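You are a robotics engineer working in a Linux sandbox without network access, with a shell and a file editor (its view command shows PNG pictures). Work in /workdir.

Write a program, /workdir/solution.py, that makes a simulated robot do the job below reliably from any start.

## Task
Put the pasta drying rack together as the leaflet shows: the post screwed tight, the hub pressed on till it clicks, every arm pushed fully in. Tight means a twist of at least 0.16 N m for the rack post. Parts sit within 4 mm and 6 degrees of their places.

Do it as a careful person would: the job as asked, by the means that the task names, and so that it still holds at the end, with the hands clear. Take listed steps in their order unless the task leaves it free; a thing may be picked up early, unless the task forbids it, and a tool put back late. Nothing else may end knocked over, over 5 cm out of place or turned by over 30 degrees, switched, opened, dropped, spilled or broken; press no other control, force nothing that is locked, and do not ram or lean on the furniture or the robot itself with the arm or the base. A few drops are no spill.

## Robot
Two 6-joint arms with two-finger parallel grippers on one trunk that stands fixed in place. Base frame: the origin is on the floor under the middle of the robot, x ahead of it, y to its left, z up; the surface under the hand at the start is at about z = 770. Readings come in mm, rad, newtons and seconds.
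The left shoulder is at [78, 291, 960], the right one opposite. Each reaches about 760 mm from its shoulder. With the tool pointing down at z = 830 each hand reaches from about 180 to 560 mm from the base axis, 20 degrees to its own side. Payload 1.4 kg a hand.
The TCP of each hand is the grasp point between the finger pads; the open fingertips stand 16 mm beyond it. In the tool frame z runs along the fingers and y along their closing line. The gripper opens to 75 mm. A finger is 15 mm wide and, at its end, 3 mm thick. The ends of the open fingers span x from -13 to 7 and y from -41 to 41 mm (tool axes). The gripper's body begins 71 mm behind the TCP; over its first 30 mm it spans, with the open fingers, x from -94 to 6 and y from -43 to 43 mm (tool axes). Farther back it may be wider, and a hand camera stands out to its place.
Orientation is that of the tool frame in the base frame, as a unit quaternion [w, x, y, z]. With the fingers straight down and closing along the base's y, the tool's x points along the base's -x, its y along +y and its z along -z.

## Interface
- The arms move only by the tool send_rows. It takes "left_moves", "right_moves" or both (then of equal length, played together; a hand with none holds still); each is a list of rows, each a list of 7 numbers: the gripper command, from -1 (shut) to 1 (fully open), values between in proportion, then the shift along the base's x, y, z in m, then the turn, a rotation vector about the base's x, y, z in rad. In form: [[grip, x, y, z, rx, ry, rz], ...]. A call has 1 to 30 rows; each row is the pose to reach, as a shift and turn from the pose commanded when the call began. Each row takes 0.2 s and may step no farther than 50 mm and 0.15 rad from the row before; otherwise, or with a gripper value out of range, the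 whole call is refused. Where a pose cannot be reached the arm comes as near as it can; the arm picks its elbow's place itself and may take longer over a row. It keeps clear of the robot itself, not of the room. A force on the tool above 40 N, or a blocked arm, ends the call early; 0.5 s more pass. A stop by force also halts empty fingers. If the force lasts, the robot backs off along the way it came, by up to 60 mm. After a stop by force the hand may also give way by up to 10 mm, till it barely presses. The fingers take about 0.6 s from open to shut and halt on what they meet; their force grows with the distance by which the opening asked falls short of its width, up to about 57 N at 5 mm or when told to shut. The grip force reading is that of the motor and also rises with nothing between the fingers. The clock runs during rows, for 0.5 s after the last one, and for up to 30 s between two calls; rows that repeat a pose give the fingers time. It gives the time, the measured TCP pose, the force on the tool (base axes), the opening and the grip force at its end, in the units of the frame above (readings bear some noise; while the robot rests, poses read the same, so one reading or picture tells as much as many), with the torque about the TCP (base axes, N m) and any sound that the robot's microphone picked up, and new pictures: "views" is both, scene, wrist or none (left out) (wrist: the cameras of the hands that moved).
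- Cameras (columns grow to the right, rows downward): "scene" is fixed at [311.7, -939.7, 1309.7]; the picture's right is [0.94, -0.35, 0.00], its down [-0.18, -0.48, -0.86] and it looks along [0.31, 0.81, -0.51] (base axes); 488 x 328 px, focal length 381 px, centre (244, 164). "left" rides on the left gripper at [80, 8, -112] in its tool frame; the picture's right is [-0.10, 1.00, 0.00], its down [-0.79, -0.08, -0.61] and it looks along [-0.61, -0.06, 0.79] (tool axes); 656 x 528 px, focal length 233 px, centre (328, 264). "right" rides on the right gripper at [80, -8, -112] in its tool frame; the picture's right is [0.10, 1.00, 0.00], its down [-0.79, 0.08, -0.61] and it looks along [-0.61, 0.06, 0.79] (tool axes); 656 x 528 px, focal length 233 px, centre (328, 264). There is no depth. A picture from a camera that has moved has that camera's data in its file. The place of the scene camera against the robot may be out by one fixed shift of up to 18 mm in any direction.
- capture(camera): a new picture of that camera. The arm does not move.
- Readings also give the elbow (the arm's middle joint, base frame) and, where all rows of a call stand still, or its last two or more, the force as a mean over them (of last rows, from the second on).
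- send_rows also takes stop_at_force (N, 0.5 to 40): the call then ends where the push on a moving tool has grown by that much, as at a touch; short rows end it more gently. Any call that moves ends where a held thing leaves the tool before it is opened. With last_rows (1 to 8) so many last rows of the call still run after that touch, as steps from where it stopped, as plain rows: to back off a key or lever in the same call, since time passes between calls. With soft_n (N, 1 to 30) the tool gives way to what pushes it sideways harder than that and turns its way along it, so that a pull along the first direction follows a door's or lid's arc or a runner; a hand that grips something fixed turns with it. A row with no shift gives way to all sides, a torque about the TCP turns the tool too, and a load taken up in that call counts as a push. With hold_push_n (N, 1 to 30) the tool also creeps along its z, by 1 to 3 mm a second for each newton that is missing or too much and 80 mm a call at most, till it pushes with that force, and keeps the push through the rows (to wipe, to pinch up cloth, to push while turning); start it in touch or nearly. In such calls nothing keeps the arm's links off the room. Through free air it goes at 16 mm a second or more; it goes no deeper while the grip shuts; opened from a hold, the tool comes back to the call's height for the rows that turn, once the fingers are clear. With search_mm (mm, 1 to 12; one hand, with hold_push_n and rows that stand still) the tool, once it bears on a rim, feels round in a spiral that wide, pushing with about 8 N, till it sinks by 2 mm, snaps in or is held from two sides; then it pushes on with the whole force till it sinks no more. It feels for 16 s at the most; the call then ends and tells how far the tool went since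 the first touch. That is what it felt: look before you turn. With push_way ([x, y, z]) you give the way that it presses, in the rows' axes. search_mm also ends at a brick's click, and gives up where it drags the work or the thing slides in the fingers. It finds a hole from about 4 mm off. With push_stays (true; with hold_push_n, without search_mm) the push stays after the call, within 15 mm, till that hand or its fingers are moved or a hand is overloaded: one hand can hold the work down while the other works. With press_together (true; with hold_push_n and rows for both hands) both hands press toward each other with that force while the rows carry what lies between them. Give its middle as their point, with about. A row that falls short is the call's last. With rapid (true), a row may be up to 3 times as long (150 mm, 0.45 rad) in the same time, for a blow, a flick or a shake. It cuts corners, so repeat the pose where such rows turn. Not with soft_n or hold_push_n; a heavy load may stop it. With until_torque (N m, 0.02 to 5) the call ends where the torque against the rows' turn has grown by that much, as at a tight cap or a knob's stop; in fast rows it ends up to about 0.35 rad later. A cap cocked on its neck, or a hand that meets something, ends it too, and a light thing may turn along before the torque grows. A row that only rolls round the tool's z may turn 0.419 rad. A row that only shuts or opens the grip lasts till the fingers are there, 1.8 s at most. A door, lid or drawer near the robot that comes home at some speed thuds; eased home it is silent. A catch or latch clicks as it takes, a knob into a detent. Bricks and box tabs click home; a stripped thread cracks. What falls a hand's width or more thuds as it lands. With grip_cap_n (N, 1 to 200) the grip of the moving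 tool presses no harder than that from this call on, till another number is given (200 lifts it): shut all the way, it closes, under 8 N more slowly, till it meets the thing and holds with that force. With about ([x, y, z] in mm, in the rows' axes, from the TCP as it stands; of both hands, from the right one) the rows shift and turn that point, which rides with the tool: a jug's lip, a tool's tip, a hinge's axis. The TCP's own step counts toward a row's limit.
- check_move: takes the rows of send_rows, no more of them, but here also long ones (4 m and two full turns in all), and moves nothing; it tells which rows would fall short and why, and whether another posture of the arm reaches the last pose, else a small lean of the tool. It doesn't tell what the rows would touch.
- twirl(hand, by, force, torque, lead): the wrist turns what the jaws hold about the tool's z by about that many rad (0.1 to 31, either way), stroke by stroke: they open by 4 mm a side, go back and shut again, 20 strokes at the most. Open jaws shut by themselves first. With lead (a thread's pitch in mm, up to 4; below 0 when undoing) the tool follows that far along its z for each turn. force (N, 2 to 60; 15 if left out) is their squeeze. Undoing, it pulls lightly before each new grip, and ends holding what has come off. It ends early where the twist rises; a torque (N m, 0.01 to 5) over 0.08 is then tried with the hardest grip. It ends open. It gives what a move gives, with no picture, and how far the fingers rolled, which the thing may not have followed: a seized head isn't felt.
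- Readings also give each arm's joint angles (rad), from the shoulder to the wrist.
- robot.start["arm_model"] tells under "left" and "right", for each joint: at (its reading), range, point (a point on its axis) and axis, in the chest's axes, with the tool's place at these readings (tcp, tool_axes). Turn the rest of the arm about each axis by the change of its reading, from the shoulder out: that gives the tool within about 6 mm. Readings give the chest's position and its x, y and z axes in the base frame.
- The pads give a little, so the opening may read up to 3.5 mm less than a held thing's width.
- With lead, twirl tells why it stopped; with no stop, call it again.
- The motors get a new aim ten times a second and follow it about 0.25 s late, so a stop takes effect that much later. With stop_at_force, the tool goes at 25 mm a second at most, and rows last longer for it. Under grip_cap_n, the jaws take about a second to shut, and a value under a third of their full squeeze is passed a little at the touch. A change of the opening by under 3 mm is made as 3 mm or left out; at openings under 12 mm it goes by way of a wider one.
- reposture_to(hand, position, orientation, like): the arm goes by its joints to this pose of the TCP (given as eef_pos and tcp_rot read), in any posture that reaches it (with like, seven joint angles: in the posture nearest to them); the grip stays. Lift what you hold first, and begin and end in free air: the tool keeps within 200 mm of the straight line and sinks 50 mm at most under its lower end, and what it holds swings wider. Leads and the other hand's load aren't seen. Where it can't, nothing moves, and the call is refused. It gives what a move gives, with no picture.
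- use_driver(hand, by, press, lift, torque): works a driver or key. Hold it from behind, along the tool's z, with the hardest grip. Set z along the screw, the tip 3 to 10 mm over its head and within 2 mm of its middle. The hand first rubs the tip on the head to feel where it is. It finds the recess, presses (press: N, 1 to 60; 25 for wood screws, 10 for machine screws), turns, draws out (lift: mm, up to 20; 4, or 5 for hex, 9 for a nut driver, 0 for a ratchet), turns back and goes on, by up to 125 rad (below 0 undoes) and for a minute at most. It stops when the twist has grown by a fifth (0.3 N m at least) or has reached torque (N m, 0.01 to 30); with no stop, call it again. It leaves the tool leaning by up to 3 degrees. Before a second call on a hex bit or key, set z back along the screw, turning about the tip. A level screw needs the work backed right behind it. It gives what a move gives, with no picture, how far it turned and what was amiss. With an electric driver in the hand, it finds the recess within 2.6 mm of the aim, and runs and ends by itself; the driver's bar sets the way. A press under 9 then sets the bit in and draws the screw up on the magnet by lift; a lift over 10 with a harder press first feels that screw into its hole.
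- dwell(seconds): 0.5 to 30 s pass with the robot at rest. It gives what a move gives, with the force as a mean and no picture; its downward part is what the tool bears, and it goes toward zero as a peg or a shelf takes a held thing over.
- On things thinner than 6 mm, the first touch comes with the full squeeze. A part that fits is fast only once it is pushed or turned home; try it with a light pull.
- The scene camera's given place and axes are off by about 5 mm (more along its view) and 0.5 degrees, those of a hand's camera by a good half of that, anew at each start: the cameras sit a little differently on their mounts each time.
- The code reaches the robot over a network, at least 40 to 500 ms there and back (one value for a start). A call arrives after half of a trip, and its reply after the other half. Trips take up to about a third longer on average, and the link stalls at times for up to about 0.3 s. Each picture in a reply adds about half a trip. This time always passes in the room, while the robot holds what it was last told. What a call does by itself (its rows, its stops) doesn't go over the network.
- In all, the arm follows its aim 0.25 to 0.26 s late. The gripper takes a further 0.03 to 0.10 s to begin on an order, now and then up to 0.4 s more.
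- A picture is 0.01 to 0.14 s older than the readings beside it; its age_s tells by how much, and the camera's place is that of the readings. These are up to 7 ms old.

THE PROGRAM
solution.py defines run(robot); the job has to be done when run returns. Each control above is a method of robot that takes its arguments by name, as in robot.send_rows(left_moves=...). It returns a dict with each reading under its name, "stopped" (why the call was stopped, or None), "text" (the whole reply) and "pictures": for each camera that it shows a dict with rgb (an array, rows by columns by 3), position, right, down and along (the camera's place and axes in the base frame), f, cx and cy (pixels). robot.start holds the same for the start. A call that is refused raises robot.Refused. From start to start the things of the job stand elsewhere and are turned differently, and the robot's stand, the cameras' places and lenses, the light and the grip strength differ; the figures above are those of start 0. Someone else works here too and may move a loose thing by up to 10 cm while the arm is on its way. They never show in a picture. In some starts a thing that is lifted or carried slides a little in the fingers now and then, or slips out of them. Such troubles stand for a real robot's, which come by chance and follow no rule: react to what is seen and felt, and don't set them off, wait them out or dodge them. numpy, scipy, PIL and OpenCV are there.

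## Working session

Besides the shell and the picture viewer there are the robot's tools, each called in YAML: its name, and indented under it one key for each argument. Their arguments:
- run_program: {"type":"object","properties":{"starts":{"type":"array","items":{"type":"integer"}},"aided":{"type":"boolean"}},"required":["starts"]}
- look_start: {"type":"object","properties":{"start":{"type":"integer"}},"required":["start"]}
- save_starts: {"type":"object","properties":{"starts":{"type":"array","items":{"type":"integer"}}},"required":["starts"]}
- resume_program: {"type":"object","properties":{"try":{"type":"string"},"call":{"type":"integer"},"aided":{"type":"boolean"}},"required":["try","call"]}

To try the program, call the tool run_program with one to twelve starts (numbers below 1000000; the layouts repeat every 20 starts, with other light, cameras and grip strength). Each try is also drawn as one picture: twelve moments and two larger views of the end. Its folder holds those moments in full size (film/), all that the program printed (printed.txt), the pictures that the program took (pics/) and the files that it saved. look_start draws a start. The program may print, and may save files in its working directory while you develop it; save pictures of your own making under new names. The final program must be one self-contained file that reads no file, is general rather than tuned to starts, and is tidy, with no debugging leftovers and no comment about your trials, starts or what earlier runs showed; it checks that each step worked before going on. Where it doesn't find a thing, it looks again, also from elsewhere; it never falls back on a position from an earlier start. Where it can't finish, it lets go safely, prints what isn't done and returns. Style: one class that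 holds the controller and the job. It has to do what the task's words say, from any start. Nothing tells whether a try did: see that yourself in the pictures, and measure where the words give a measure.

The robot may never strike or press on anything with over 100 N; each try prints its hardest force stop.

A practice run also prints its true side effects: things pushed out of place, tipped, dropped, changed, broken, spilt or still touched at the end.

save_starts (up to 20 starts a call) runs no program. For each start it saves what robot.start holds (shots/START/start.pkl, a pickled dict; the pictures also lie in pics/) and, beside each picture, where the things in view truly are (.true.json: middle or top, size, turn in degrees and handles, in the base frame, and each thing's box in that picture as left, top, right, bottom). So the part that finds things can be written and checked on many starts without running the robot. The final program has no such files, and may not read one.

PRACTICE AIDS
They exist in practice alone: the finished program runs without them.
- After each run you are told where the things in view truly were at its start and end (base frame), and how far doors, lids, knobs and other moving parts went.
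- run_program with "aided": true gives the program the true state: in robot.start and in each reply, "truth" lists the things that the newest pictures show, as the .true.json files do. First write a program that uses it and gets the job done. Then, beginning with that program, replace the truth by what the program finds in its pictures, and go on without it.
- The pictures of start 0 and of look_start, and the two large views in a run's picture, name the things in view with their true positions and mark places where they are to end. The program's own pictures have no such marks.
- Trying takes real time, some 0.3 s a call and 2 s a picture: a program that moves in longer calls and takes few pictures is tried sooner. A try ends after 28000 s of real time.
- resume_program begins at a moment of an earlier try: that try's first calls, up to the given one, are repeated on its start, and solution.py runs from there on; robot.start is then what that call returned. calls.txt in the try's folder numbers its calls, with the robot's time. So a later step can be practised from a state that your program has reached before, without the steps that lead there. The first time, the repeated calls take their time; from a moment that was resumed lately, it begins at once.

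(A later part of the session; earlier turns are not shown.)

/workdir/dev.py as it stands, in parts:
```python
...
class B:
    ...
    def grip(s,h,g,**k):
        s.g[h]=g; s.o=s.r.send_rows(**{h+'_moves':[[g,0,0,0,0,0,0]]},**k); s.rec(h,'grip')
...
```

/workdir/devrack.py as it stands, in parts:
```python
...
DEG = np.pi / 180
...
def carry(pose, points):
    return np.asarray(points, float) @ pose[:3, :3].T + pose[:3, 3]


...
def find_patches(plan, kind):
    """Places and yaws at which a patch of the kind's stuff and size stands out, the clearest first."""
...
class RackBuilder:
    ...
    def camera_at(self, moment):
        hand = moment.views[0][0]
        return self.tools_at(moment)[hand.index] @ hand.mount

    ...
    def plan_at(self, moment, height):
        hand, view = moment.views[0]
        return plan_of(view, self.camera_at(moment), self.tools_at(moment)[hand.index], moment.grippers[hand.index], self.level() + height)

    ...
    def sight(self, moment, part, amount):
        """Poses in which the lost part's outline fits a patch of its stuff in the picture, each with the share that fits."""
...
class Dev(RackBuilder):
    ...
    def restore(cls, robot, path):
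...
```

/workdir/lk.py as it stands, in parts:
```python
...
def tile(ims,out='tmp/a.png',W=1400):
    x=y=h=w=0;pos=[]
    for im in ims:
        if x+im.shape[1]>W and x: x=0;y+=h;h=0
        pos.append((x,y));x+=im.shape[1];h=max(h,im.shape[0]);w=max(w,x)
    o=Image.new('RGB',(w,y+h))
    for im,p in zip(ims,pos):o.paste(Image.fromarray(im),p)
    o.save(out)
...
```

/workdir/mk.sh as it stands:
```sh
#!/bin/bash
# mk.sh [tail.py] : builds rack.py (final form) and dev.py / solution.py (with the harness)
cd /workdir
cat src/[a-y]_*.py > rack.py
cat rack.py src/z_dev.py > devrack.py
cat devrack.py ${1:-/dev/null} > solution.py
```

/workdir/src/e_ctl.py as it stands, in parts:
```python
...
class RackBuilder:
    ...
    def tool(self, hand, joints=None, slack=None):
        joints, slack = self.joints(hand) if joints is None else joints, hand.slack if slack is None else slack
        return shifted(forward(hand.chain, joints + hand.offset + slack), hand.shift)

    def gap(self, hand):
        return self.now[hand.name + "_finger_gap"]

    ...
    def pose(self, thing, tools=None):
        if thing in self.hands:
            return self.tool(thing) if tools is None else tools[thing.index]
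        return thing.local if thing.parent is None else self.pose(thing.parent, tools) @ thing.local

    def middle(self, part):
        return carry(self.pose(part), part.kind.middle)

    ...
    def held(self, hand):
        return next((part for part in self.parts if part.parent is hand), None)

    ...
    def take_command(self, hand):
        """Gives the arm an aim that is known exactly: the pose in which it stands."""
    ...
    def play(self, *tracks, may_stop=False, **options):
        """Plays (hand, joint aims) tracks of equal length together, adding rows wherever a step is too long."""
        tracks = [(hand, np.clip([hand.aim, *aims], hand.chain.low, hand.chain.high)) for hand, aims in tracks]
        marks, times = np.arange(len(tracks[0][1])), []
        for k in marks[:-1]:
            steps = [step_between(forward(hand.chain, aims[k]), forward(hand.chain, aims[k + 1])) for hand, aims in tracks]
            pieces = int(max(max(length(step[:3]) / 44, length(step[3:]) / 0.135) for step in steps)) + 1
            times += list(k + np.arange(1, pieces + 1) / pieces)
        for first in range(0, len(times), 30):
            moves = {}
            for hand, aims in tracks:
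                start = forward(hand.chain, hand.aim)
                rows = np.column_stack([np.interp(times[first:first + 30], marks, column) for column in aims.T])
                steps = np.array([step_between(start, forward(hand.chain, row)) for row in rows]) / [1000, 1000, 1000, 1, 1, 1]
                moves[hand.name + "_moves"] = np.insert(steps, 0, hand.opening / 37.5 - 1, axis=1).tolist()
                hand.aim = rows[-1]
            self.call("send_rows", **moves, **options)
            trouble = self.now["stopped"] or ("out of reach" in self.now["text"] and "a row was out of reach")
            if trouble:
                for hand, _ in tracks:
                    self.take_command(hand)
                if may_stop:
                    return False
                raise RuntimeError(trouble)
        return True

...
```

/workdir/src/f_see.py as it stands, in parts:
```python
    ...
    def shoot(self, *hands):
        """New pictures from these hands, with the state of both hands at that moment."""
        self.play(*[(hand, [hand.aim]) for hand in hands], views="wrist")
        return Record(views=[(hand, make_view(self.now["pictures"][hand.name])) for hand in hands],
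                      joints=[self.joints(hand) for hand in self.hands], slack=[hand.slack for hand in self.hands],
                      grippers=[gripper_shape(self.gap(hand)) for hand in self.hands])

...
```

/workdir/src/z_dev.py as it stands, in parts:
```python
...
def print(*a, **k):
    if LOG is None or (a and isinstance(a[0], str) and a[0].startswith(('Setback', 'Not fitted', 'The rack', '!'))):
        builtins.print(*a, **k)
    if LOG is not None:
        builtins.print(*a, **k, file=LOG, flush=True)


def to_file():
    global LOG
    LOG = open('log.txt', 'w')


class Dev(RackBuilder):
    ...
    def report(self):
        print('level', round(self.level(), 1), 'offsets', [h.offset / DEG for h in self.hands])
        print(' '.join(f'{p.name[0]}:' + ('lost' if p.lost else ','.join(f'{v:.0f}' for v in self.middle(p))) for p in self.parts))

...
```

```bash
cd /workdir && cat > tmp/drop_base.py <<'E'

MOST_SETBACKS = 6


class Dropper(Dev):
    """Practice only: opens the fingers for a moment while a part is carried to its seat."""
    victim, share, rows_open, armed, until = 'post', 0.5, 3, False, None

    def enter(self, hand, seat, *a):
        part = self.held(hand)
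        if self.victim and part.name.startswith(self.victim):
            self.victim, self.armed = None, hand
        super().enter(hand, seat, *a)

    def call(self, control, **a):
        hand = self.armed
        if hand and control == 'send_rows' and len(a.get(hand.name + '_moves', [])) > 6:
            self.armed, key, part = False, hand.name + '_moves', self.held(hand)
            rows = a[key]
            k = int(self.share * (len(rows) - 3))
            rows = [list(r) for r in (rows + [rows[-1]] * 9)[:k + self.rows_open]]
            for r in rows[k:]:
                r[0] = (part.kind.width + 5) / 37.5 - 1
            rows += [[-1] + rows[-1][1:]] * 2
            a[key] = rows
            super().call(control, **a)
            self.take_command(hand)
            print('! let go of', part.name, 'at row', k, 'share', round(self.share, 2), 'tool', self.tool(hand)[:3, 3].round(), 'gap', self.gap(hand))
            raise RuntimeError('let go on purpose')
        super().call(control, **a)

    def next_step(self):
        if self.until and self.until(self):
            return None
        return super().next_step()

    def save(self, name):
        until, self.until = self.until, None
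        super().save(name)
        self.until = until

    def take_stock(self, moment):
        self.moment = moment
        self.save(f's{self.n:04d}')
        del self.moment
        super().take_stock(moment)
        print(f'  [{self.n}] stock', ' '.join(f'{p.name[0]}:' + ('lost' if p.lost else ','.join(f'{v:.0f}' for v in self.middle(p))) for p in self.parts))

    def fetch(self, hand, part, grip):
        t = self.pose(part) @ grip
        print('! fetch', hand.name, part.name, 'at', self.middle(part).round(), 'axis', self.pose(part)[:3, 2].round(2), 'tool z', t[:3, 2].round(2), 'grip', grip[:3, 3].round())
        super().fetch(hand, part, grip)

    def put_down(self, hand):
        part = self.held(hand)
        super().put_down(hand)
        print('! put down', part.name, 'at', self.middle(part).round(), 'axis', self.pose(part)[:3, 2].round(2))


def chance(robot):
    return np.random.default_rng(int(robot.start['pictures']['left']['rgb'].astype(int).sum()))
E
cat tmp/drop_base.py > tmp/t_drop.py; cat >> tmp/t_drop.py <<'E'

def run(robot):
    to_file()
    s = Dropper(robot)
    s.share, s.rows_open = chance(robot).uniform(0.05, 0.75), 4
    s.until = lambda s: s.post.parent is s.foot
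    s.run()
E
./mk.sh tmp/t_drop.py
```

```text
(no output)
```

run_program:
  starts: [0,1,2,3,4,5,6,7]

```text
start 0: the program ran to its end; ended at 659 s after 219 calls; force stops 0; side effects: none; picture: runs/035_start0/film.png
truly, at the start (base frame, mm): rack arm middle [520.0, 109.0, 793.0], turned -90.0 degrees; rack arm middle [520.0, -391.0, 793.0], turned -90.0 degrees; rack arm middle [520.0, 154.0, 793.0], turned -90.0 degrees; rack arm middle [520.0, -436.0, 793.0], turned -90.0 degrees; rack arm middle [520.0, 199.0, 793.0], turned -90.0 degrees; rack arm middle [520.0, -481.0, 793.0], turned -90.0 degrees; rack arm middle [520.0, 244.0, 793.0], turned -90.0 degrees; rack arm middle [520.0, -526.0, 793.0], turned -90.0 degrees; rack post middle [553.0, -327.0, 801.0], turned -90.0 degrees; rack hub middle [510.0, 32.0, 806.0], turned -90.0 degrees
truly, at the end (base frame, mm): rack arm middle [520.0, 109.0, 793.0], turned -90.0 degrees; rack arm middle [520.0, -391.0, 793.0], turned -90.0 degrees; rack arm middle [520.0, 154.0, 793.0], turned -90.0 degrees; rack arm middle [520.0, -436.0, 793.0], turned -90.0 degrees; rack arm middle [520.0, 199.0, 793.0], turned -90.0 degrees; rack arm middle [520.0, -481.0, 793.0], turned -90.0 degrees; rack arm middle [520.0, 244.0, 793.0], turned -90.0 degrees; rack arm middle [520.0, -526.0, 793.0], turned -90.0 degrees; rack post middle [683.0, -54.0, 809.0], turned -51.0 degrees; rack hub middle [510.0, 32.0, 806.0], turned -90.0 degrees; tea towel middle [514.0, 450.0, 771.0], its own corners [[719.0, 292.0, 771.0], [721.0, 593.0, 771.0], [318.0, 602.0, 771.0], [316.0, 300.0, 771.0]], 100% lying open; green work board middle [570.0, -140.0, 783.0], turned -90.0 degrees
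! fetch right post at [549 -325 803] axis [1 0 -0.01] tool z [0.06 0 -1] grip [0 0 88]
!  [27] t=80.8 send_rows None ['heard: thud']
! let go of post at row 12 share 0.55 tool [637 -137 1088] gap 0.0
Setback: let go on purpose.
Setback: the post has not been found.
Setback: the post has not been found.
Setback: the post has not been found.
Setback: the post has not been found.
Setback: the post has not been found.
Not fitted: post, hub, arm 1, arm 2, arm 3, arm 4, arm 5, arm 6, arm 7, arm 8.

start 1: the program ran to its end; ended at 214 s after 72 calls; force stops 0; side effects: none; picture: runs/035_start1/film.png
truly, at the start (base frame, mm): rack arm middle [520.0, 109.0, 793.0], turned -90.0 degrees; rack arm middle [520.0, -391.0, 793.0], turned -90.0 degrees; rack arm middle [520.0, 154.0, 793.0], turned -90.0 degrees; rack arm middle [520.0, -436.0, 793.0], turned -90.0 degrees; rack arm middle [520.0, 199.0, 793.0], turned -90.0 degrees; rack arm middle [520.0, -481.0, 793.0], turned -90.0 degrees; rack arm middle [520.0, 244.0, 793.0], turned -90.0 degrees; rack arm middle [520.0, -526.0, 793.0], turned -90.0 degrees; rack post middle [553.0, -327.0, 801.0], turned -90.0 degrees; rack hub middle [510.0, 32.0, 806.0], turned -90.0 degrees; tea towel middle [514.0, 450.0, 771.0], its own corners [[719.0, 292.0, 771.0], [721.0, 593.0, 771.0], [318.0, 602.0, 771.0], [316.0, 300.0, 771.0]], 100% lying open
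truly, at the end (base frame, mm): rack arm middle [520.0, 109.0, 793.0], turned -90.0 degrees; rack arm middle [520.0, -391.0, 793.0], turned -90.0 degrees; rack arm middle [520.0, 154.0, 793.0], turned -90.0 degrees; rack arm middle [520.0, -436.0, 793.0], turned -90.0 degrees; rack arm middle [520.0, 199.0, 793.0], turned -90.0 degrees; rack arm middle [520.0, -481.0, 793.0], turned -90.0 degrees; rack arm middle [520.0, 244.0, 793.0], turned -90.0 degrees; rack arm middle [520.0, -526.0, 793.0], turned -90.0 degrees; rack post middle [638.0, -140.0, 912.0], turned -63.0 degrees; rack hub middle [510.0, 32.0, 806.0], turned -90.0 degrees; tea towel middle [514.0, 450.0, 771.0], its own corners [[719.0, 292.0, 771.0], [721.0, 593.0, 771.0], [318.0, 602.0, 771.0], [316.0, 300.0, 771.0]], 100% lying open; green work board middle [570.0, -140.0, 783.0], turned -90.0 degrees
truly, parts that move: tomato ketchup bottle flip lid turns from 0 (shut) to 150 (open) degrees: -0 at the start, -0 to -0 on the way, -0 at the end
! fetch right post at [550 -327 801] axis [1 0 0] tool z [0 0 -1] grip [0 0 80]
! let go of post at row 5 share 0.23 tool [667 -204 958] gap 0.0
Setback: let go on purpose.
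! fetch right post at [642 -265 796] axis [0.99 0.11 0.03] tool z [0.37 0.04 -0.93] grip [-4 0 31]
! put down post at [490 -159 793] axis [0.26 0.97 0]
! fetch right post at [490 -159 793] axis [0.26 0.97 0] tool z [0 0 -1] grip [-4 0 88]
Not fitted: post, hub, arm 1, arm 2, arm 3, arm 4, arm 5, arm 6, arm 7, arm 8.

start 2: the program ran to its end; ended at 201 s after 76 calls; force stops 0; side effects: none; picture: runs/035_start2/film.png
truly, at the start (base frame, mm): rack arm middle [520.0, 109.0, 793.0], turned -90.0 degrees; rack arm middle [520.0, -391.0, 793.0], turned -90.0 degrees; rack arm middle [520.0, 154.0, 793.0], turned -90.0 degrees; rack arm middle [520.0, -436.0, 793.0], turned -90.0 degrees; rack arm middle [520.0, 199.0, 793.0], turned -90.0 degrees; rack arm middle [520.0, -481.0, 793.0], turned -90.0 degrees; rack arm middle [520.0, 244.0, 793.0], turned -90.0 degrees; rack arm middle [520.0, -526.0, 793.0], turned -90.0 degrees; rack post middle [553.0, -327.0, 801.0], turned -90.0 degrees; rack hub middle [510.0, 32.0, 806.0], turned -90.0 degrees; tea towel middle [514.0, 450.0, 771.0], its own corners [[719.0, 292.0, 771.0], [721.0, 593.0, 771.0], [318.0, 602.0, 771.0], [316.0, 300.0, 771.0]], 100% lying open
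truly, at the end (base frame, mm): rack arm middle [520.0, 109.0, 793.0], turned -90.0 degrees; rack arm middle [520.0, -391.0, 793.0], turned -90.0 degrees; rack arm middle [520.0, 154.0, 793.0], turned -90.0 degrees; rack arm middle [520.0, -436.0, 793.0], turned -90.0 degrees; rack arm middle [520.0, 199.0, 793.0], turned -90.0 degrees; rack arm middle [520.0, -481.0, 793.0], turned -90.0 degrees; rack arm middle [520.0, 244.0, 793.0], turned -90.0 degrees; rack arm middle [520.0, -526.0, 793.0], turned -90.0 degrees; rack post middle [638.0, -140.0, 912.0], turned -63.0 degrees; rack hub middle [510.0, 32.0, 806.0], turned -90.0 degrees; tea towel middle [514.0, 450.0, 771.0], its own corners [[719.0, 292.0, 771.0], [721.0, 593.0, 771.0], [318.0, 602.0, 771.0], [316.0, 300.0, 771.0]], 100% lying open; green work board middle [570.0, -140.0, 783.0], turned -90.0 degrees; pasta rack foot middle [638.0, -140.0, 796.0], turned -90.0 degrees
! fetch right post at [550 -327 801] axis [1 0 0] tool z [0 0 -1] grip [0 0 88]
! let go of post at row 6 share 0.27 tool [669 -203 960] gap 0.0
Setback: let go on purpose.
! fetch right post at [651 -265 794] axis [0.99 0.13 -0.02] tool z [0.32 0.04 -0.95] grip [-4 0 31]
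! put down post at [492 -160 795] axis [0.26 0.96 0]
! fetch right post at [492 -160 795] axis [0.26 0.96 0] tool z [0 0 -1] grip [-3 0 88]
Not fitted: post, hub, arm 1, arm 2, arm 3, arm 4, arm 5, arm 6, arm 7, arm 8.

start 3: the program ran to its end; ended at 385 s after 137 calls; force stops 3, the hardest at 40 N; side effects: none; picture: runs/035_start3/film.png
truly, at the start (base frame, mm): rack arm middle [520.0, 109.0, 793.0], turned -90.0 degrees; rack arm middle [520.0, -391.0, 793.0], turned -90.0 degrees; rack arm middle [520.0, 154.0, 793.0], turned -90.0 degrees; rack arm middle [520.0, -436.0, 793.0], turned -90.0 degrees; rack arm middle [520.0, 199.0, 793.0], turned -90.0 degrees; rack arm middle [520.0, -481.0, 793.0], turned -90.0 degrees; rack arm middle [520.0, 244.0, 793.0], turned -90.0 degrees; rack arm middle [520.0, -526.0, 793.0], turned -90.0 degrees; rack post middle [553.0, -327.0, 801.0], turned -90.0 degrees; rack hub middle [510.0, 32.0, 806.0], turned -90.0 degrees; tea towel middle [514.0, 450.0, 771.0], its own corners [[719.0, 292.0, 771.0], [721.0, 593.0, 771.0], [318.0, 602.0, 771.0], [316.0, 300.0, 771.0]], 100% lying open
truly, at the end (base frame, mm): rack arm middle [520.0, 110.0, 793.0], turned -90.0 degrees; rack arm middle [520.0, -390.0, 793.0], turned -90.0 degrees; rack arm middle [520.0, 155.0, 793.0], turned -90.0 degrees; rack arm middle [520.0, -435.0, 793.0], turned -90.0 degrees; rack arm middle [520.0, 200.0, 793.0], turned -90.0 degrees; rack arm middle [521.0, -480.0, 793.0], turned -90.0 degrees; rack arm middle [520.0, 245.0, 793.0], turned -90.0 degrees; rack arm middle [521.0, -525.0, 793.0], turned -90.0 degrees; rack post middle [650.0, -137.0, 912.0], turned 26.0 degrees; rack hub middle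 [510.0, 32.0, 806.0], turned -90.0 degrees; tea towel middle [514.0, 450.0, 771.0], its own corners [[719.0, 292.0, 771.0], [721.0, 593.0, 771.0], [318.0, 602.0, 771.0], [316.0, 300.0, 771.0]], 100% lying open; green work board middle [570.0, -140.0, 783.0], turned -90.0 degrees
! fetch right post at [550 -326 802] axis [1 0 0] tool z [0 0 -1] grip [0 0 80]
! let go of post at row 3 share 0.14 tool [647 -228 914] gap 0.0
Setback: let go on purpose.
! fetch right post at [577 -236 797] axis [1 -0.07 0.01] tool z [0.15 -0.01 -0.99] grip [-2 0 80]
!  [60] t=170.9 send_rows stopped in row 2 (right hand): the arm was blocked ['stopped in row 2 (right hand): the arm was blocked (hand on something outside); the comm
!  [71] t=193.3 send_rows stopped in row 2 (right hand): the arm was blocked ['stopped in row 2 (right hand): the arm was blocked (hand on something outside); the comm
!  [83] t=212.9 send_rows stopped in row 2 (right hand): the arm was blocked ['stopped in row 2 (right hand): the arm was blocked (hand on something outside); the comm
!  [94] t=232.9 send_rows stopped in row 2 (right hand): the arm was blocked ['stopped in row 2 (right hand): the arm was blocked (hand on something outside); the comm
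!  [100] t=272.8 send_rows stopped in row 3 (right hand): the force on the to ['stopped in row 3 (right hand): the force on the tool passed its limit at 40 N (the readi
Setback: stopped in row 3 (right hand): the force on the tool passed its limit at 40 N (the readings are from after the stop); the commanded pose is now the measured one.
!  [104] t=290.9 send_rows stopped in row 24 (right hand): the force on the t ['stopped in row 24 (right hand): the force on the tool passed its limit at 40 N (the read
Setback: stopped in row 24 (right hand): the force on the tool passed its limit at 40 N (the readings are from after the stop); the commanded pose is now the measured one.
!  [107] t=304.0 send_rows stopped in row 26 (right hand): the force on the t ['stopped in row 26 (right hand): the force on the tool passed its limit at 40 N (the read
Setback: stopped in row 26 (right hand): the force on the tool passed its limit at 40 N (the readings are from after the stop); the commanded pose is now the measured one.
! put down post at [494 -140 800] axis [0.5 0.87 0.01]
! fetch right post at [494 -140 800] axis [0.5 0.87 0.01] tool z [0 0.01 -1] grip [0 0 96]
Not fitted: post, hub, arm 1, arm 2, arm 3, arm 4, arm 5, arm 6, arm 7, arm 8.

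start 4: the program ran to its end; ended at 838 s after 419 calls; force stops 0; side effects: none; picture: runs/035_start4/film.png
truly, at the start (base frame, mm): rack arm middle [520.0, 109.0, 793.0], turned -90.0 degrees; rack arm middle [520.0, -391.0, 793.0], turned -90.0 degrees; rack arm middle [520.0, 154.0, 793.0], turned -90.0 degrees; rack arm middle [520.0, -436.0, 793.0], turned -90.0 degrees; rack arm middle [520.0, 199.0, 793.0], turned -90.0 degrees; rack arm middle [520.0, -481.0, 793.0], turned -90.0 degrees; rack arm middle [520.0, 244.0, 793.0], turned -90.0 degrees; rack arm middle [520.0, -526.0, 793.0], turned -90.0 degrees; rack post middle [553.0, -327.0, 801.0], turned -90.0 degrees; rack hub middle [510.0, 32.0, 806.0], turned -90.0 degrees; tea towel middle [514.0, 450.0, 771.0], its own corners [[719.0, 292.0, 771.0], [722.0, 593.0, 771.0], [319.0, 602.0, 771.0], [316.0, 300.0, 771.0]], 100% lying open
truly, at the end (base frame, mm): rack arm middle [520.0, 109.0, 793.0], turned -90.0 degrees; rack arm middle [520.0, -391.0, 793.0], turned -90.0 degrees; rack arm middle [520.0, 154.0, 793.0], turned -90.0 degrees; rack arm middle [520.0, -436.0, 793.0], turned -90.0 degrees; rack arm middle [520.0, 199.0, 793.0], turned -90.0 degrees; rack arm middle [520.0, -481.0, 793.0], turned -90.0 degrees; rack arm middle [520.0, 244.0, 793.0], turned -90.0 degrees; rack arm middle [520.0, -526.0, 793.0], turned -90.0 degrees; rack post middle [488.0, -175.0, 793.0], turned 165.0 degrees; rack hub middle [510.0, 32.0, 806.0], turned -90.0 degrees; tea towel middle [514.0, 450.0, 771.0], its own corners [[719.0, 292.0, 771.0], [722.0, 593.0, 771.0], [319.0, 602.0, 771.0], [316.0, 300.0, 771.0]], 100% lying open; green work board middle [570.0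, -140.0, 783.0], turned -90.0 degrees
row 2 (right hand): the arm was blocked; the commanded pose is now the measur
!  [303] t=620.3 send_rows stopped in row 2 (right hand): the arm was blocked ['stopped in row 2 (right hand): the arm was blocked; the commanded pose is now the measur
!  [312] t=636.2 send_rows stopped in row 2 (right hand): the arm was blocked ['stopped in row 2 (right hand): the arm was blocked; the commanded pose is now the measur
!  [321] t=650.3 send_rows stopped in row 2 (right hand): the arm was blocked ['stopped in row 2 (right hand): the arm was blocked; the commanded pose is now the measur
!  [329] t=663.4 send_rows stopped in row 2 (right hand): the arm was blocked ['stopped in row 2 (right hand): the arm was blocked; the commanded pose is now the measur
!  [337] t=680.2 send_rows stopped in row 2 (right hand): the arm was blocked ['stopped in row 2 (right hand): the arm was blocked; the commanded pose is now the measur
!  [345] t=695.2 send_rows stopped in row 2 (right hand): the arm was blocked ['stopped in row 2 (right hand): the arm was blocked; the commanded pose is now the measur
Setback: the post does not go into its seat.
!  [360] t=732.0 send_rows stopped in row 2 (right hand): the arm was blocked ['stopped in row 2 (right hand): the arm was blocked; the commanded pose is now the measur
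!  [369] t=746.1 send_rows stopped in row 2 (right hand): the arm was blocked ['stopped in row 2 (right hand): the arm was blocked; the commanded pose is now the measur
!  [378] t=760.2 send_rows stopped in row 2 (right hand): the arm was blocked ['stopped in row 2 (right hand): the arm was blocked; the commanded pose is now the measur
!  [386] t=773.3 send_rows stopped in row 2 (right hand): the arm was blocked ['stopped in row 2 (right hand): the arm was blocked; the commanded pose is now the measur
!  [394] t=786.4 send_rows stopped in row 2 (right hand): the arm was blocked ['stopped in row 2 (right hand): the arm was blocked; the commanded pose is now the measur
!  [402] t=799.5 send_rows stopped in row 2 (right hand): the arm was blocked ['stopped in row 2 (right hand): the arm was blocked; the commanded pose is now the measur
!  [410] t=812.6 send_rows stopped in row 2 (right hand): the arm was blocked ['stopped in row 2 (right hand): the arm was blocked; the commanded pose is now the measur
Setback: the post does not go into its seat.
! put down post at [493 -162 799] axis [0.26 0.97 0.01]
Not fitted: post, hub, arm 1, arm 2, arm 3, arm 4, arm 5, arm 6, arm 7, arm 8.

start 5: the program ran to its end; ended at 244 s after 103 calls; force stops 0; side effects: none; picture: runs/035_start5/film.png
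truly, at the start (base frame, mm): rack arm middle [520.0, 109.0, 793.0], turned -90.0 degrees; rack arm middle [520.0, -391.0, 793.0], turned -90.0 degrees; rack arm middle [520.0, 154.0, 793.0], turned -90.0 degrees; rack arm middle [520.0, -436.0, 793.0], turned -90.0 degrees; rack arm middle [520.0, 199.0, 793.0], turned -90.0 degrees; rack arm middle [520.0, -481.0, 793.0], turned -90.0 degrees; rack arm middle [520.0, 244.0, 793.0], turned -90.0 degrees; rack arm middle [520.0, -526.0, 793.0], turned -90.0 degrees; rack post middle [553.0, -327.0, 801.0], turned -90.0 degrees; rack hub middle [510.0, 32.0, 806.0], turned -90.0 degrees; tea towel middle [514.0, 450.0, 771.0], its own corners [[719.0, 292.0, 771.0], [721.0, 593.0, 771.0], [318.0, 602.0, 771.0], [316.0, 300.0, 771.0]], 100% lying open
truly, at the end (base frame, mm): rack arm middle [520.0, 109.0, 793.0], turned -90.0 degrees; rack arm middle [520.0, -391.0, 793.0], turned -90.0 degrees; rack arm middle [520.0, 154.0, 793.0], turned -90.0 degrees; rack arm middle [520.0, -436.0, 793.0], turned -90.0 degrees; rack arm middle [520.0, 199.0, 793.0], turned -90.0 degrees; rack arm middle [520.0, -481.0, 793.0], turned -90.0 degrees; rack arm middle [520.0, 244.0, 793.0], turned -90.0 degrees; rack arm middle [520.0, -526.0, 793.0], turned -90.0 degrees; rack post middle [638.0, -140.0, 912.0], turned -43.0 degrees; rack hub middle [510.0, 32.0, 806.0], turned -90.0 degrees; tea towel middle [514.0, 450.0, 771.0], its own corners [[719.0, 292.0, 771.0], [721.0, 593.0, 771.0], [318.0, 602.0, 771.0], [316.0, 300.0, 771.0]], 100% lying open; green work board middle [570.0, -140.0, 783.0], turned -90.0 degrees
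! fetch right post at [550 -326 802] axis [1 0 0] tool z [0.07 0 -1] grip [0 0 80]
! let go of post at row 10 share 0.47 tool [551 -159 1095] gap 0.0
Setback: let go on purpose.
! fetch right post at [674 -264 795] axis [0.95 0.3 0] tool z [0.62 0.2 -0.76] grip [-4 0 68]
! put down post at [493 -158 795] axis [0.26 0.97 0.01]
! fetch right post at [493 -158 795] axis [0.26 0.97 0.01] tool z [0 0.01 -1] grip [-3 0 88]
!  [69] t=184.8 send_rows stopped in row 2 (right hand): the arm was blocked ['stopped in row 2 (right hand): the arm was blocked; the commanded pose is now the measur
!  [78] t=198.8 send_rows stopped in row 2 (right hand): the arm was blocked ['stopped in row 2 (right hand): the arm was blocked; the commanded pose is now the measur
!  [87] t=212.9 send_rows stopped in row 2 (right hand): the arm was blocked ['stopped in row 2 (right hand): the arm was blocked; the commanded pose is now the measur
Not fitted: post, hub, arm 1, arm 2, arm 3, arm 4, arm 5, arm 6, arm 7, arm 8.

start 6: the program ran to its end; ended at 235 s after 79 calls; force stops 0; side effects: none; picture: runs/035_start6/film.png
truly, at the start (base frame, mm): rack arm middle [520.0, 109.0, 793.0], turned -90.0 degrees; rack arm middle [520.0, -391.0, 793.0], turned -90.0 degrees; rack arm middle [520.0, 154.0, 793.0], turned -90.0 degrees; rack arm middle [520.0, -436.0, 793.0], turned -90.0 degrees; rack arm middle [520.0, 199.0, 793.0], turned -90.0 degrees; rack arm middle [520.0, -481.0, 793.0], turned -90.0 degrees; rack arm middle [520.0, 244.0, 793.0], turned -90.0 degrees; rack arm middle [520.0, -526.0, 793.0], turned -90.0 degrees; rack post middle [553.0, -327.0, 801.0], turned -90.0 degrees; rack hub middle [510.0, 32.0, 806.0], turned -90.0 degrees; tea towel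 middle [514.0, 450.0, 771.0], its own corners [[719.0, 292.0, 771.0], [721.0, 593.0, 771.0], [318.0, 602.0, 771.0], [316.0, 300.0, 771.0]], 100% lying open
truly, at the end (base frame, mm): rack arm middle [520.0, 109.0, 793.0], turned -90.0 degrees; rack arm middle [520.0, -391.0, 793.0], turned -90.0 degrees; rack arm middle [520.0, 154.0, 793.0], turned -90.0 degrees; rack arm middle [520.0, -436.0, 793.0], turned -90.0 degrees; rack arm middle [520.0, 199.0, 793.0], turned -90.0 degrees; rack arm middle [520.0, -481.0, 793.0], turned -90.0 degrees; rack arm middle [520.0, 244.0, 793.0], turned -90.0 degrees; rack arm middle [520.0, -526.0, 793.0], turned -90.0 degrees; rack post middle [638.0, -140.0, 912.0], turned -63.0 degrees; rack hub middle [510.0, 32.0, 806.0], turned -90.0 degrees; tea towel middle [514.0, 450.0, 771.0], its own corners [[719.0, 292.0, 771.0], [721.0, 593.0, 771.0], [318.0, 602.0, 771.0], [316.0, 300.0, 771.0]], 100% lying open; green work board middle [570.0, -140.0, 783.0], turned -90.0 degrees; pasta rack foot middle [638.0, -140.0, 796.0], turned -90.0 degrees
truly, parts that move: tomato ketchup bottle flip lid turns from 0 (shut) to 150 (open) degrees: -0 at the start, -0 to -0 on the way, -0 at the end
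! fetch right post at [550 -327 801] axis [1 0 0] tool z [0 0 -1] grip [0 0 88]
! let go of post at row 8 share 0.36 tool [667 -175 1011] gap 0.0
Setback: let go on purpose.
! fetch right post at [667 -235 798] axis [0.96 0.29 -0.04] tool z [0.59 0.18 -0.79] grip [0 0 31]
! put down post at [494 -159 795] axis [0.26 0.97 0]
! fetch right post at [494 -159 795] axis [0.26 0.97 0] tool z [0.01 0 -1] grip [-2 0 88]
Not fitted: post, hub, arm 1, arm 2, arm 3, arm 4, arm 5, arm 6, arm 7, arm 8.

start 7: the program ran to its end; ended at 628 s after 217 calls; force stops 0; side effects: none; picture: runs/035_start7/film.png
truly, at the start (base frame, mm): rack arm middle [520.0, 109.0, 793.0], turned -90.0 degrees; rack arm middle [520.0, -391.0, 793.0], turned -90.0 degrees; rack arm middle [520.0, 154.0, 793.0], turned -90.0 degrees; rack arm middle [520.0, -436.0, 793.0], turned -90.0 degrees; rack arm middle [520.0, 199.0, 793.0], turned -90.0 degrees; rack arm middle [520.0, -481.0, 793.0], turned -90.0 degrees; rack arm middle [520.0, 244.0, 793.0], turned -90.0 degrees; rack arm middle [520.0, -526.0, 793.0], turned -90.0 degrees; rack post middle [553.0, -327.0, 801.0], turned -90.0 degrees; rack hub middle [510.0, 32.0, 806.0], turned -90.0 degrees; tea towel middle [514.0, 450.0, 771.0], its own corners [[719.0, 292.0, 771.0], [721.0, 593.0, 771.0], [318.0, 602.0, 771.0], [316.0, 300.0, 771.0]], 100% lying open
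truly, at the end (base frame, mm): rack arm middle [520.0, 109.0, 793.0], turned -90.0 degrees; rack arm middle [520.0, -391.0, 793.0], turned -90.0 degrees; rack arm middle [520.0, 154.0, 793.0], turned -90.0 degrees; rack arm middle [520.0, -436.0, 793.0], turned -90.0 degrees; rack arm middle [520.0, 199.0, 793.0], turned -90.0 degrees; rack arm middle [520.0, -481.0, 793.0], turned -90.0 degrees; rack arm middle [520.0, 244.0, 793.0], turned -90.0 degrees; rack arm middle [520.0, -526.0, 793.0], turned -90.0 degrees; rack post middle [675.0, -142.0, 813.0], turned 119.0 degrees; rack hub middle [510.0, 32.0, 806.0], turned -90.0 degrees; tea towel middle [514.0, 450.0, 771.0], its own corners [[719.0, 292.0, 771.0], [721.0, 593.0, 771.0], [318.0, 602.0, 771.0], [316.0, 300.0, 771.0]], 100% lying open; green work board middle [570.0, -140.0, 783.0], turned -90.0 degrees
! fetch right post at [549 -326 801] axis [1 0 0] tool z [0 0 -1] grip [0 0 88]
! let go of post at row 11 share 0.52 tool [639 -140 1086] gap 0.0
Setback: let go on purpose.
Setback: the post has not been found.
Setback: the post has not been found.
Setback: the post has not been found.
Setback: the post has not been found.
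Setback: the post has not been found.
Not fitted: post, hub, arm 1, arm 2, arm 3, arm 4, arm 5, arm 6, arm 7, arm 8.
```

```bash
cd /workdir; sed -n '10,48p' runs/035_start4/log.txt | cut -c1-200; echo; sed -n '18,62p' runs/035_start3/log.txt | cut -c1-200
```

```text
  [25] look r x1  post:0.87 e13/13 [0.2 -0.1 -0.3 0.1 -0.1 0] slack [0.0] 
! let go of post at row 3 share 0.16 tool [653 -233 908] gap 0.0
    ['stand_post:1417', 'enter:1828', 'enter:1278', 'travel:826', 'follow:782', 'play:741', 'call:1844'] call 27
Setback: let go on purpose.
  [33] look r x1  foot:0.82 e105/119 [0.1 1 0 0 0 0] slack [0.1] 
  [34] look r x521  post:0.49 e9/10 [0 0 0 0 0 0] AT [0 0 -10.1] tilt [0 0] slack [0.1] LOST
  [37] stock f:638,-138,790 p:568,-236,795 h:511,33,799 a:518,-433,797 a:521,200,794 a:521,245,793 a:520,-390,794 a:521,155,793 a:521,110,793 a:520,-526,791 a:522,-484,785
== stand_post call 38 t 109.3 rack [638.48 -138.41 779.65]
! fetch right post at [568 -236 795] axis [-1 0.03 0.01] tool z [0.34 -0.01 -0.94] grip [-3 0 104]
  [41] look r x1  post:0.92 e12/14 [0.2 -1.1 0.3 0.1 0.2 0] slack [0.1] 
  [42] land r [-0.5 -0.7 -0.2]
  [43] look r x1  post:0.88 e21/21 [0.1 -0.2 0.2 0.1 0.1 0] slack [0.1] 
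  [44] land r [1.4 -1.3 0]
  [47] look r x1  post:0.80 e20/21 [0 0.6 0 -0.3 0 0] slack [0.0] 
  [49] land r [0.1 -0.2 0.7]
! put down post at [475 -143 794] axis [0 1 0]
! fetch right post at [475 -143 794] axis [0 1 0] tool z [0.01 0 -1] grip [-2 0 104]
  [54] look r x1  post:0.81 e20/24 [0.1 -0.1 0.2 -0.3 -0.3 0] slack [0.0] 
  [55] land r [2 -0.5 -0.6]
  [56] look r x1  post:0.84 e11/11 [0 -0.2 0.2 0 0 0] slack [0.1] 
  [57] land r [-2.2 -0.5 -0.1]
  [60] look r x1  post:0.81 e11/11 [1.1 1.7 0.1 0 0 0] slack [0.0] 
  [62] land r [0.8 0.3 0]
! put down post at [475 -142 794] axis [0 1 0]
! fetch right post at [475 -142 794] axis [0 1 0] tool z [0.01 0 -1] grip [-3 0 88]
  [67] look r x1  post:0.94 e14/14 [-0.5 1.5 -0.6 -0.1 -0.3 0] slack [0.1] 
  [68] land r [0.8 -0.2 0.2]
  [69] look r x1  post:0.94 e11/11 [0 0 0.2 0 -0.1 0] slack [0.1] 
  [70] land r [0 -0.4 0.9]
  [73] look r x1  post:0.90 e11/11 [0.4 0.1 0.1 0.1 -0.2 0] slack [0.0] 
  [76] look lr x1  post:0.78 e19/19 [1 0 0 -0.1 0.1 0] AT [-1.1 0.8 28.1] tilt [0.7 0.3] foot:0.88 e113/114 [-0.5 -1.3 0 0 0 0] slack [0.3, 0.1] 
  [77] land r [-0.5 -0.9 -0.1]
  [78] land r [0.7 -0.3 7.6]
  [79] look lr x1  post:0.78 e15/19 [0.1 0 0 -0.1 0.3 0] AT [2.7 -0.4 13.9] tilt [-1.4 -0.1] foot:0.81 e137/156 [0.2 0.1 0 0 0 0] slack [0.3, 0.1] 
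  [80] land r [3.3 -1.7 15.6]
!  [83] t=213.6 send_rows stopped in row 2 (right hand): the arm was blocked ['stopped in row 2 (right hand): the arm was blocked; the commanded pose is now the measur
  [84] push 3:-15.7 5:-16.2 7:-14.4
  [87] land r [2.7 0.3 8.6]
  [88] look lr x1  post:0.75 e15/19 [-0.4 0 0.1 0.2 -1.4 0] AT [6.5 0.4 14.4] tilt [-3 -1.4] foot:0.81 e133/148 [0.7 0.8 0 0 0 0] slack [0.3, 0.2] 

! fetch right post at [577 -236 797] axis [1 -0.07 0.01] tool z [0.15 -0.01 -0.99] grip [-2 0 80]
  [41] look r x1  post:0.92 e26/30 [0.4 1.1 3.9 -0.2 0.5 0] slack [0.2] 
  [42] land r [0.8 2.4 -0.1]
  [43] look r x1  post:0.94 e14/14 [0 0.3 0.1 -0.1 0 0] slack [0.2] 
  [44] land r [-1.6 -2.3 -1.2]
  [47] look r x1  post:0.90 e15/15 [0.2 -0.3 0 0 0 0] slack [0.0] 
  [51] look lr x1  post:0.80 e22/23 [-1.1 -0.3 -0.1 0.3 -1.3 0] AT [1.2 5.9 28.7] tilt [-1.1 0] foot:0.86 e114/116 [-0.1 -3.2 0 0 0 0] slack [0.1, 0.1] 
  [52] land r [-0.9 0.1 -2.8]
  [53] land r [0.6 -0.1 0.7]
  [54] look lr x252  post:0.71 e15/23 [-0.3 -0.1 0 0.1 -0.2 0] AT [-0.3 1.4 5] tilt [-0.3 0.5] foot:0.82 e160/168 [1.2 0.1 0 0 0 0] slack [0.2, 0.3] 
  [55] land r [0.1 0.2 3.7]
!  [60] t=170.9 send_rows stopped in row 2 (right hand): the arm was blocked ['stopped in row 2 (right hand): the arm was blocked (hand on something outside); the comm
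  [61] push 3:-2.3 5:-2.6 7:-3.3 9:-3.3 11:-0.7
  [64] land r [0 0.1 -0.7]
  [65] look lr x127  post:0.71 e16/23 [0.1 0 0 0 0.2 0] AT [-0.1 0.5 4.3] tilt [0.2 -0.1] foot:0.84 e168/174 [-0.1 0.3 0 0 0 0] slack [0.2, 0.3] 
  [66] land r [0.7 -0.4 4.5]
!  [71] t=193.3 send_rows stopped in row 2 (right hand): the arm was blocked ['stopped in row 2 (right hand): the arm was blocked (hand on something outside); the comm
  [72] push 3:-3.4 5:-3.7 7:-4.2 9:-4.5 11:-2.0
  [75] land r [-0.4 -0.8 2.6]
  [76] look lr x1  post:0.70 e16/23 [-0.1 0 0 0 0 0] AT [-0.3 -0.8 7.9] tilt [-0.3 0.2] foot:0.82 e154/163 [0.1 0.2 0 0 0 0] slack [0.2, 0.3] 
  [77] land r [0.4 1.6 5]
!  [83] t=212.9 send_rows stopped in row 2 (right hand): the arm was blocked ['stopped in row 2 (right hand): the arm was blocked (hand on something outside); the comm
  [84] push 3:-3.8 5:-4.3 7:-4.1 9:-4.1 11:-3.8 13:-1.7
  [87] land r [-0.5 1.2 -2.3]
  [88] look lr x15  post:0.72 e18/22 [-0.4 -0.1 0 0.1 -0.5 0] AT [1.8 1.6 2.5] tilt [-0.3 -0.2] foot:0.84 e174/180 [-0.1 0 0 0 0 0] slack [0.2, 0.3] 
  [89] land r [0.3 -0.4 2.8]
!  [94] t=232.9 send_rows stopped in row 2 (right hand): the arm was blocked ['stopped in row 2 (right hand): the arm was blocked (hand on something outside); the comm
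  [95] push 3:-1.8 5:-2.2 7:-2.4 9:-2.8 11:-0.3
  [98] land r [1 0 0.5]
  [99] look lr x1134  post:0.57 e2/9 [0.6 0.1 84.1 -0.3 1.1 0] AT [-1.1 -0.3 89.6] tilt [1 0.2] foot:0.84 e171/181 [-0.2 0 0 0 0 0] slack [0.2, 0.3] 
!  [100] t=272.8 send_rows stopped in row 3 (right hand): the force on the to ['stopped in row 3 (right hand): the force on the tool passed its limit at 40 N (the readi
    ['stand_post:1417', 'enter:1828', 'enter:1287', 'land:1795', 'land:849', 'play:748'] call 101
Setback: stopped in row 3 (right hand): the force on the tool passed its limit at 40 N (the readings are from after the stop); the commanded pose is now the measured one.
== stand_post call 103 t 285.4 rack [640.36 -141.69 781.34]
!  [104] t=290.9 send_rows stopped in row 24 (right hand): the force on the t ['stopped in row 24 (right hand): the force on the tool passed its limit at 40 N (the read
    ['stand_post:1417', 'enter:1828', 'enter:1278', 'travel:826', 'follow:782', 'play:748'] call 105
Setback: stopped in row 24 (right hand): the force on the tool passed its limit at 40 N (the readings are from after the stop); the commanded pose is now the measured one.
== stand_post call 106 t 298.0 rack [640.36 -141.69 781.34]
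!  [107] t=304.0 send_rows stopped in row 26 (right hand): the force on the t ['stopped in row 26 (right hand): the force on the tool passed its limit at 40 N (the read
    ['stand_post:1417', 'enter:1828', 'enter:1278', 'travel:826', 'follow:782', 'play:748'] call 108
Setback: stopped in row 26 (right hand): the force on the tool passed its limit at 40 N (the readings are from after the stop); the commanded pose is now the measured one.
  [110] land r [1.6 2.2 -0.2]
! put down post at [494 -140 800] axis [0.5 0.87 0.01]
== stand_post call 113 t 322.8 rack [640.36 -141.69 781.34]
! fetch right post at [494 -140 800] axis [0.5 0.87 0.01] tool z [0 0.01 -1] grip [0 0 96]
```

```bash
cd /workdir && ls runs/035_start0/*.snap runs/035_start7/s*.snap runs/035_start4/s*.snap | head -30 | tr '\n' ' '; cat > tmp/st.py <<'E'
import sys,glob
sys.path.insert(0,'/workdir')
from devrack import *
import __main__
class Dropper(Dev): pass
from lk import tile
ims=[]
for a in sys.argv[1:]:
    run,k=a.split(':'); f=sorted(glob.glob(f'runs/{run}/s0*.snap'))[int(k)]
    s=Dev.restore(None,f); m=s.moment; h,v=m.views[0]
    ims.append(np.clip(v.tones*128,0,255).astype(np.uint8)[:330])
tile(ims)
E
python3 tmp/st.py 035_start0:0 035_start0:1 035_start7:0 035_start7:1 035_start4:0 035_start6:0
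```

```text
runs/035_start0/c0000_survey.snap runs/035_start0/c0016_stand_post.snap runs/035_start0/c0072_stand_post.snap runs/035_start0/c0111_stand_post.snap runs/035_start0/c0147_stand_post.snap runs/035_start0/c0183_stand_post.snap runs/035_start0/c0219_stand_post.snap runs/035_start0/l0019.snap runs/035_start0/l0021.snap runs/035_start0/l0026.snap runs/035_start0/l0034.snap runs/035_start0/l0035.snap runs/035_start0/s0038.snap runs/035_start0/s0041.snap runs/035_start0/s0044.snap runs/035_start0/s0047.snap runs/035_start0/s0050.snap runs/035_start0/s0053.snap runs/035_start0/s0056.snap runs/035_start0/s0059.snap runs/035_start0/s0062.snap runs/035_start0/s0065.snap runs/035_start0/s0068.snap runs/035_start0/s0071.snap runs/035_start0/s0074.snap runs/035_start0/s0077.snap runs/035_start0/s0080.snap runs/035_start0/s0083.snap runs/035_start0/s0086.snap runs/035_start0/s0089.snap 
```

View /workdir/tmp/a.png

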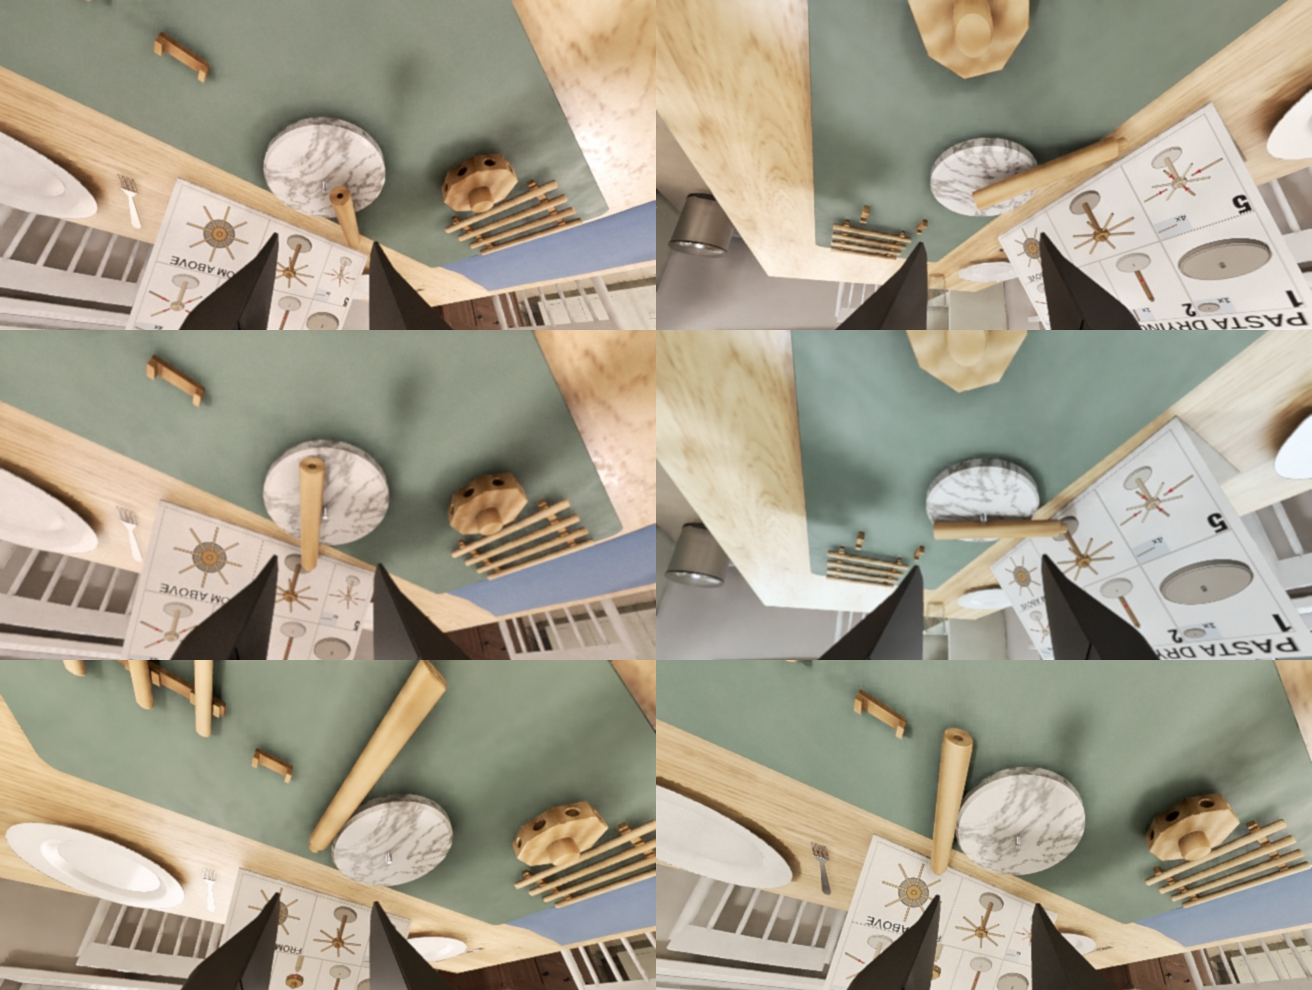

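```bash
cd /workdir && cat > tmp/st2.py <<'E'
import sys,glob
sys.path.insert(0,'/workdir')
from devrack import *
class Dropper(Dev): pass
from lk import tile
ims=[]
for a in sys.argv[2:]:
    run,k=a.split(':'); f=sorted(glob.glob(f'runs/{run}/s0*.snap'))[int(k)]
    s=Dev.restore(None,f); m=s.moment; h,v=m.views[0]
    part=next(p for p in s.parts if p.name.startswith(sys.argv[1]) and p.lost); kind=part.kind
    plan=s.plan_at(m,kind.height)
    t=time.time()
    print(a,h.name,s.camera_at(m)[:3,3].round(),[(round(float(a),2),b[:2],round(c/DEG)) for a,b,c in find_patches(plan,kind)[:5]])
    print('   ',[(round(float(a),2),carry(s.board.local@b,kind.middle).round(),b[:3,2].round(2)) for a,b in sorted(s.sight(m,part,2*kind.loose+kind.fallen),key=lambda x:-x[0])[:3]],round(time.time()-t,1))
    ims.append((np.dstack([plan['wood'],plan['board'],plan['marble']])*plan['known'][...,None]*255).astype(np.uint8))
tile(ims)
E
python3 tmp/st2.py post 035_start0:0 035_start0:1 035_start0:2 035_start7:0 035_start7:1 035_start7:2 035_start4:0 035_start6:0
```

```text
035_start0:0 right [421 -274 1040] [(0.44, array([363, 110]), 120)]
    [(0.23, array([365, 114, 805]), array([0.46, -0.89, 0])), (0.18, array([369, 111, 802]), array([-0.45, 0.89, 0.02])), (0.18, array([366, 112, 799]), array([-0.49, 0.87, 0.01]))] 0.4
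035_start0:1 left [452 115 1028] []
    [] 0.2
035_start0:2 right [363 -368 1060] []
    [] 0.3
035_start7:0 right [429 -270 1037] []
    [] 0.2
035_start7:1 left [461 107 1025] [(0.46, array([672, -163]), 33)]
    [] 0.2
035_start7:2 right [371 -367 1057] [(0.41, array([378, -214]), 111)]
    [(0.03, array([383, -218, 796]), array([0.34, -0.94, 0])), (0.02, array([381, -214, 798]), array([-0.37, 0.93, 0])), (0.02, array([378, -213, 799]), array([0.37, -0.93, 0]))] 0.5
035_start4:0 right [432 -330 1040] [(0.5, array([564, -241]), 174)]
    [(0.89, array([568, -236, 795]), array([-1, 0.03, 0])), (0.89, array([568, -236, 795]), array([-1, 0.03, 0.01])), (0.89, array([573, -237, 795]), array([1, -0.03, 0.01]))] 0.4
035_start6:0 right [450 -297 1037] [(0.45, array([612, -175]), 120)]
    [] 0.2
```

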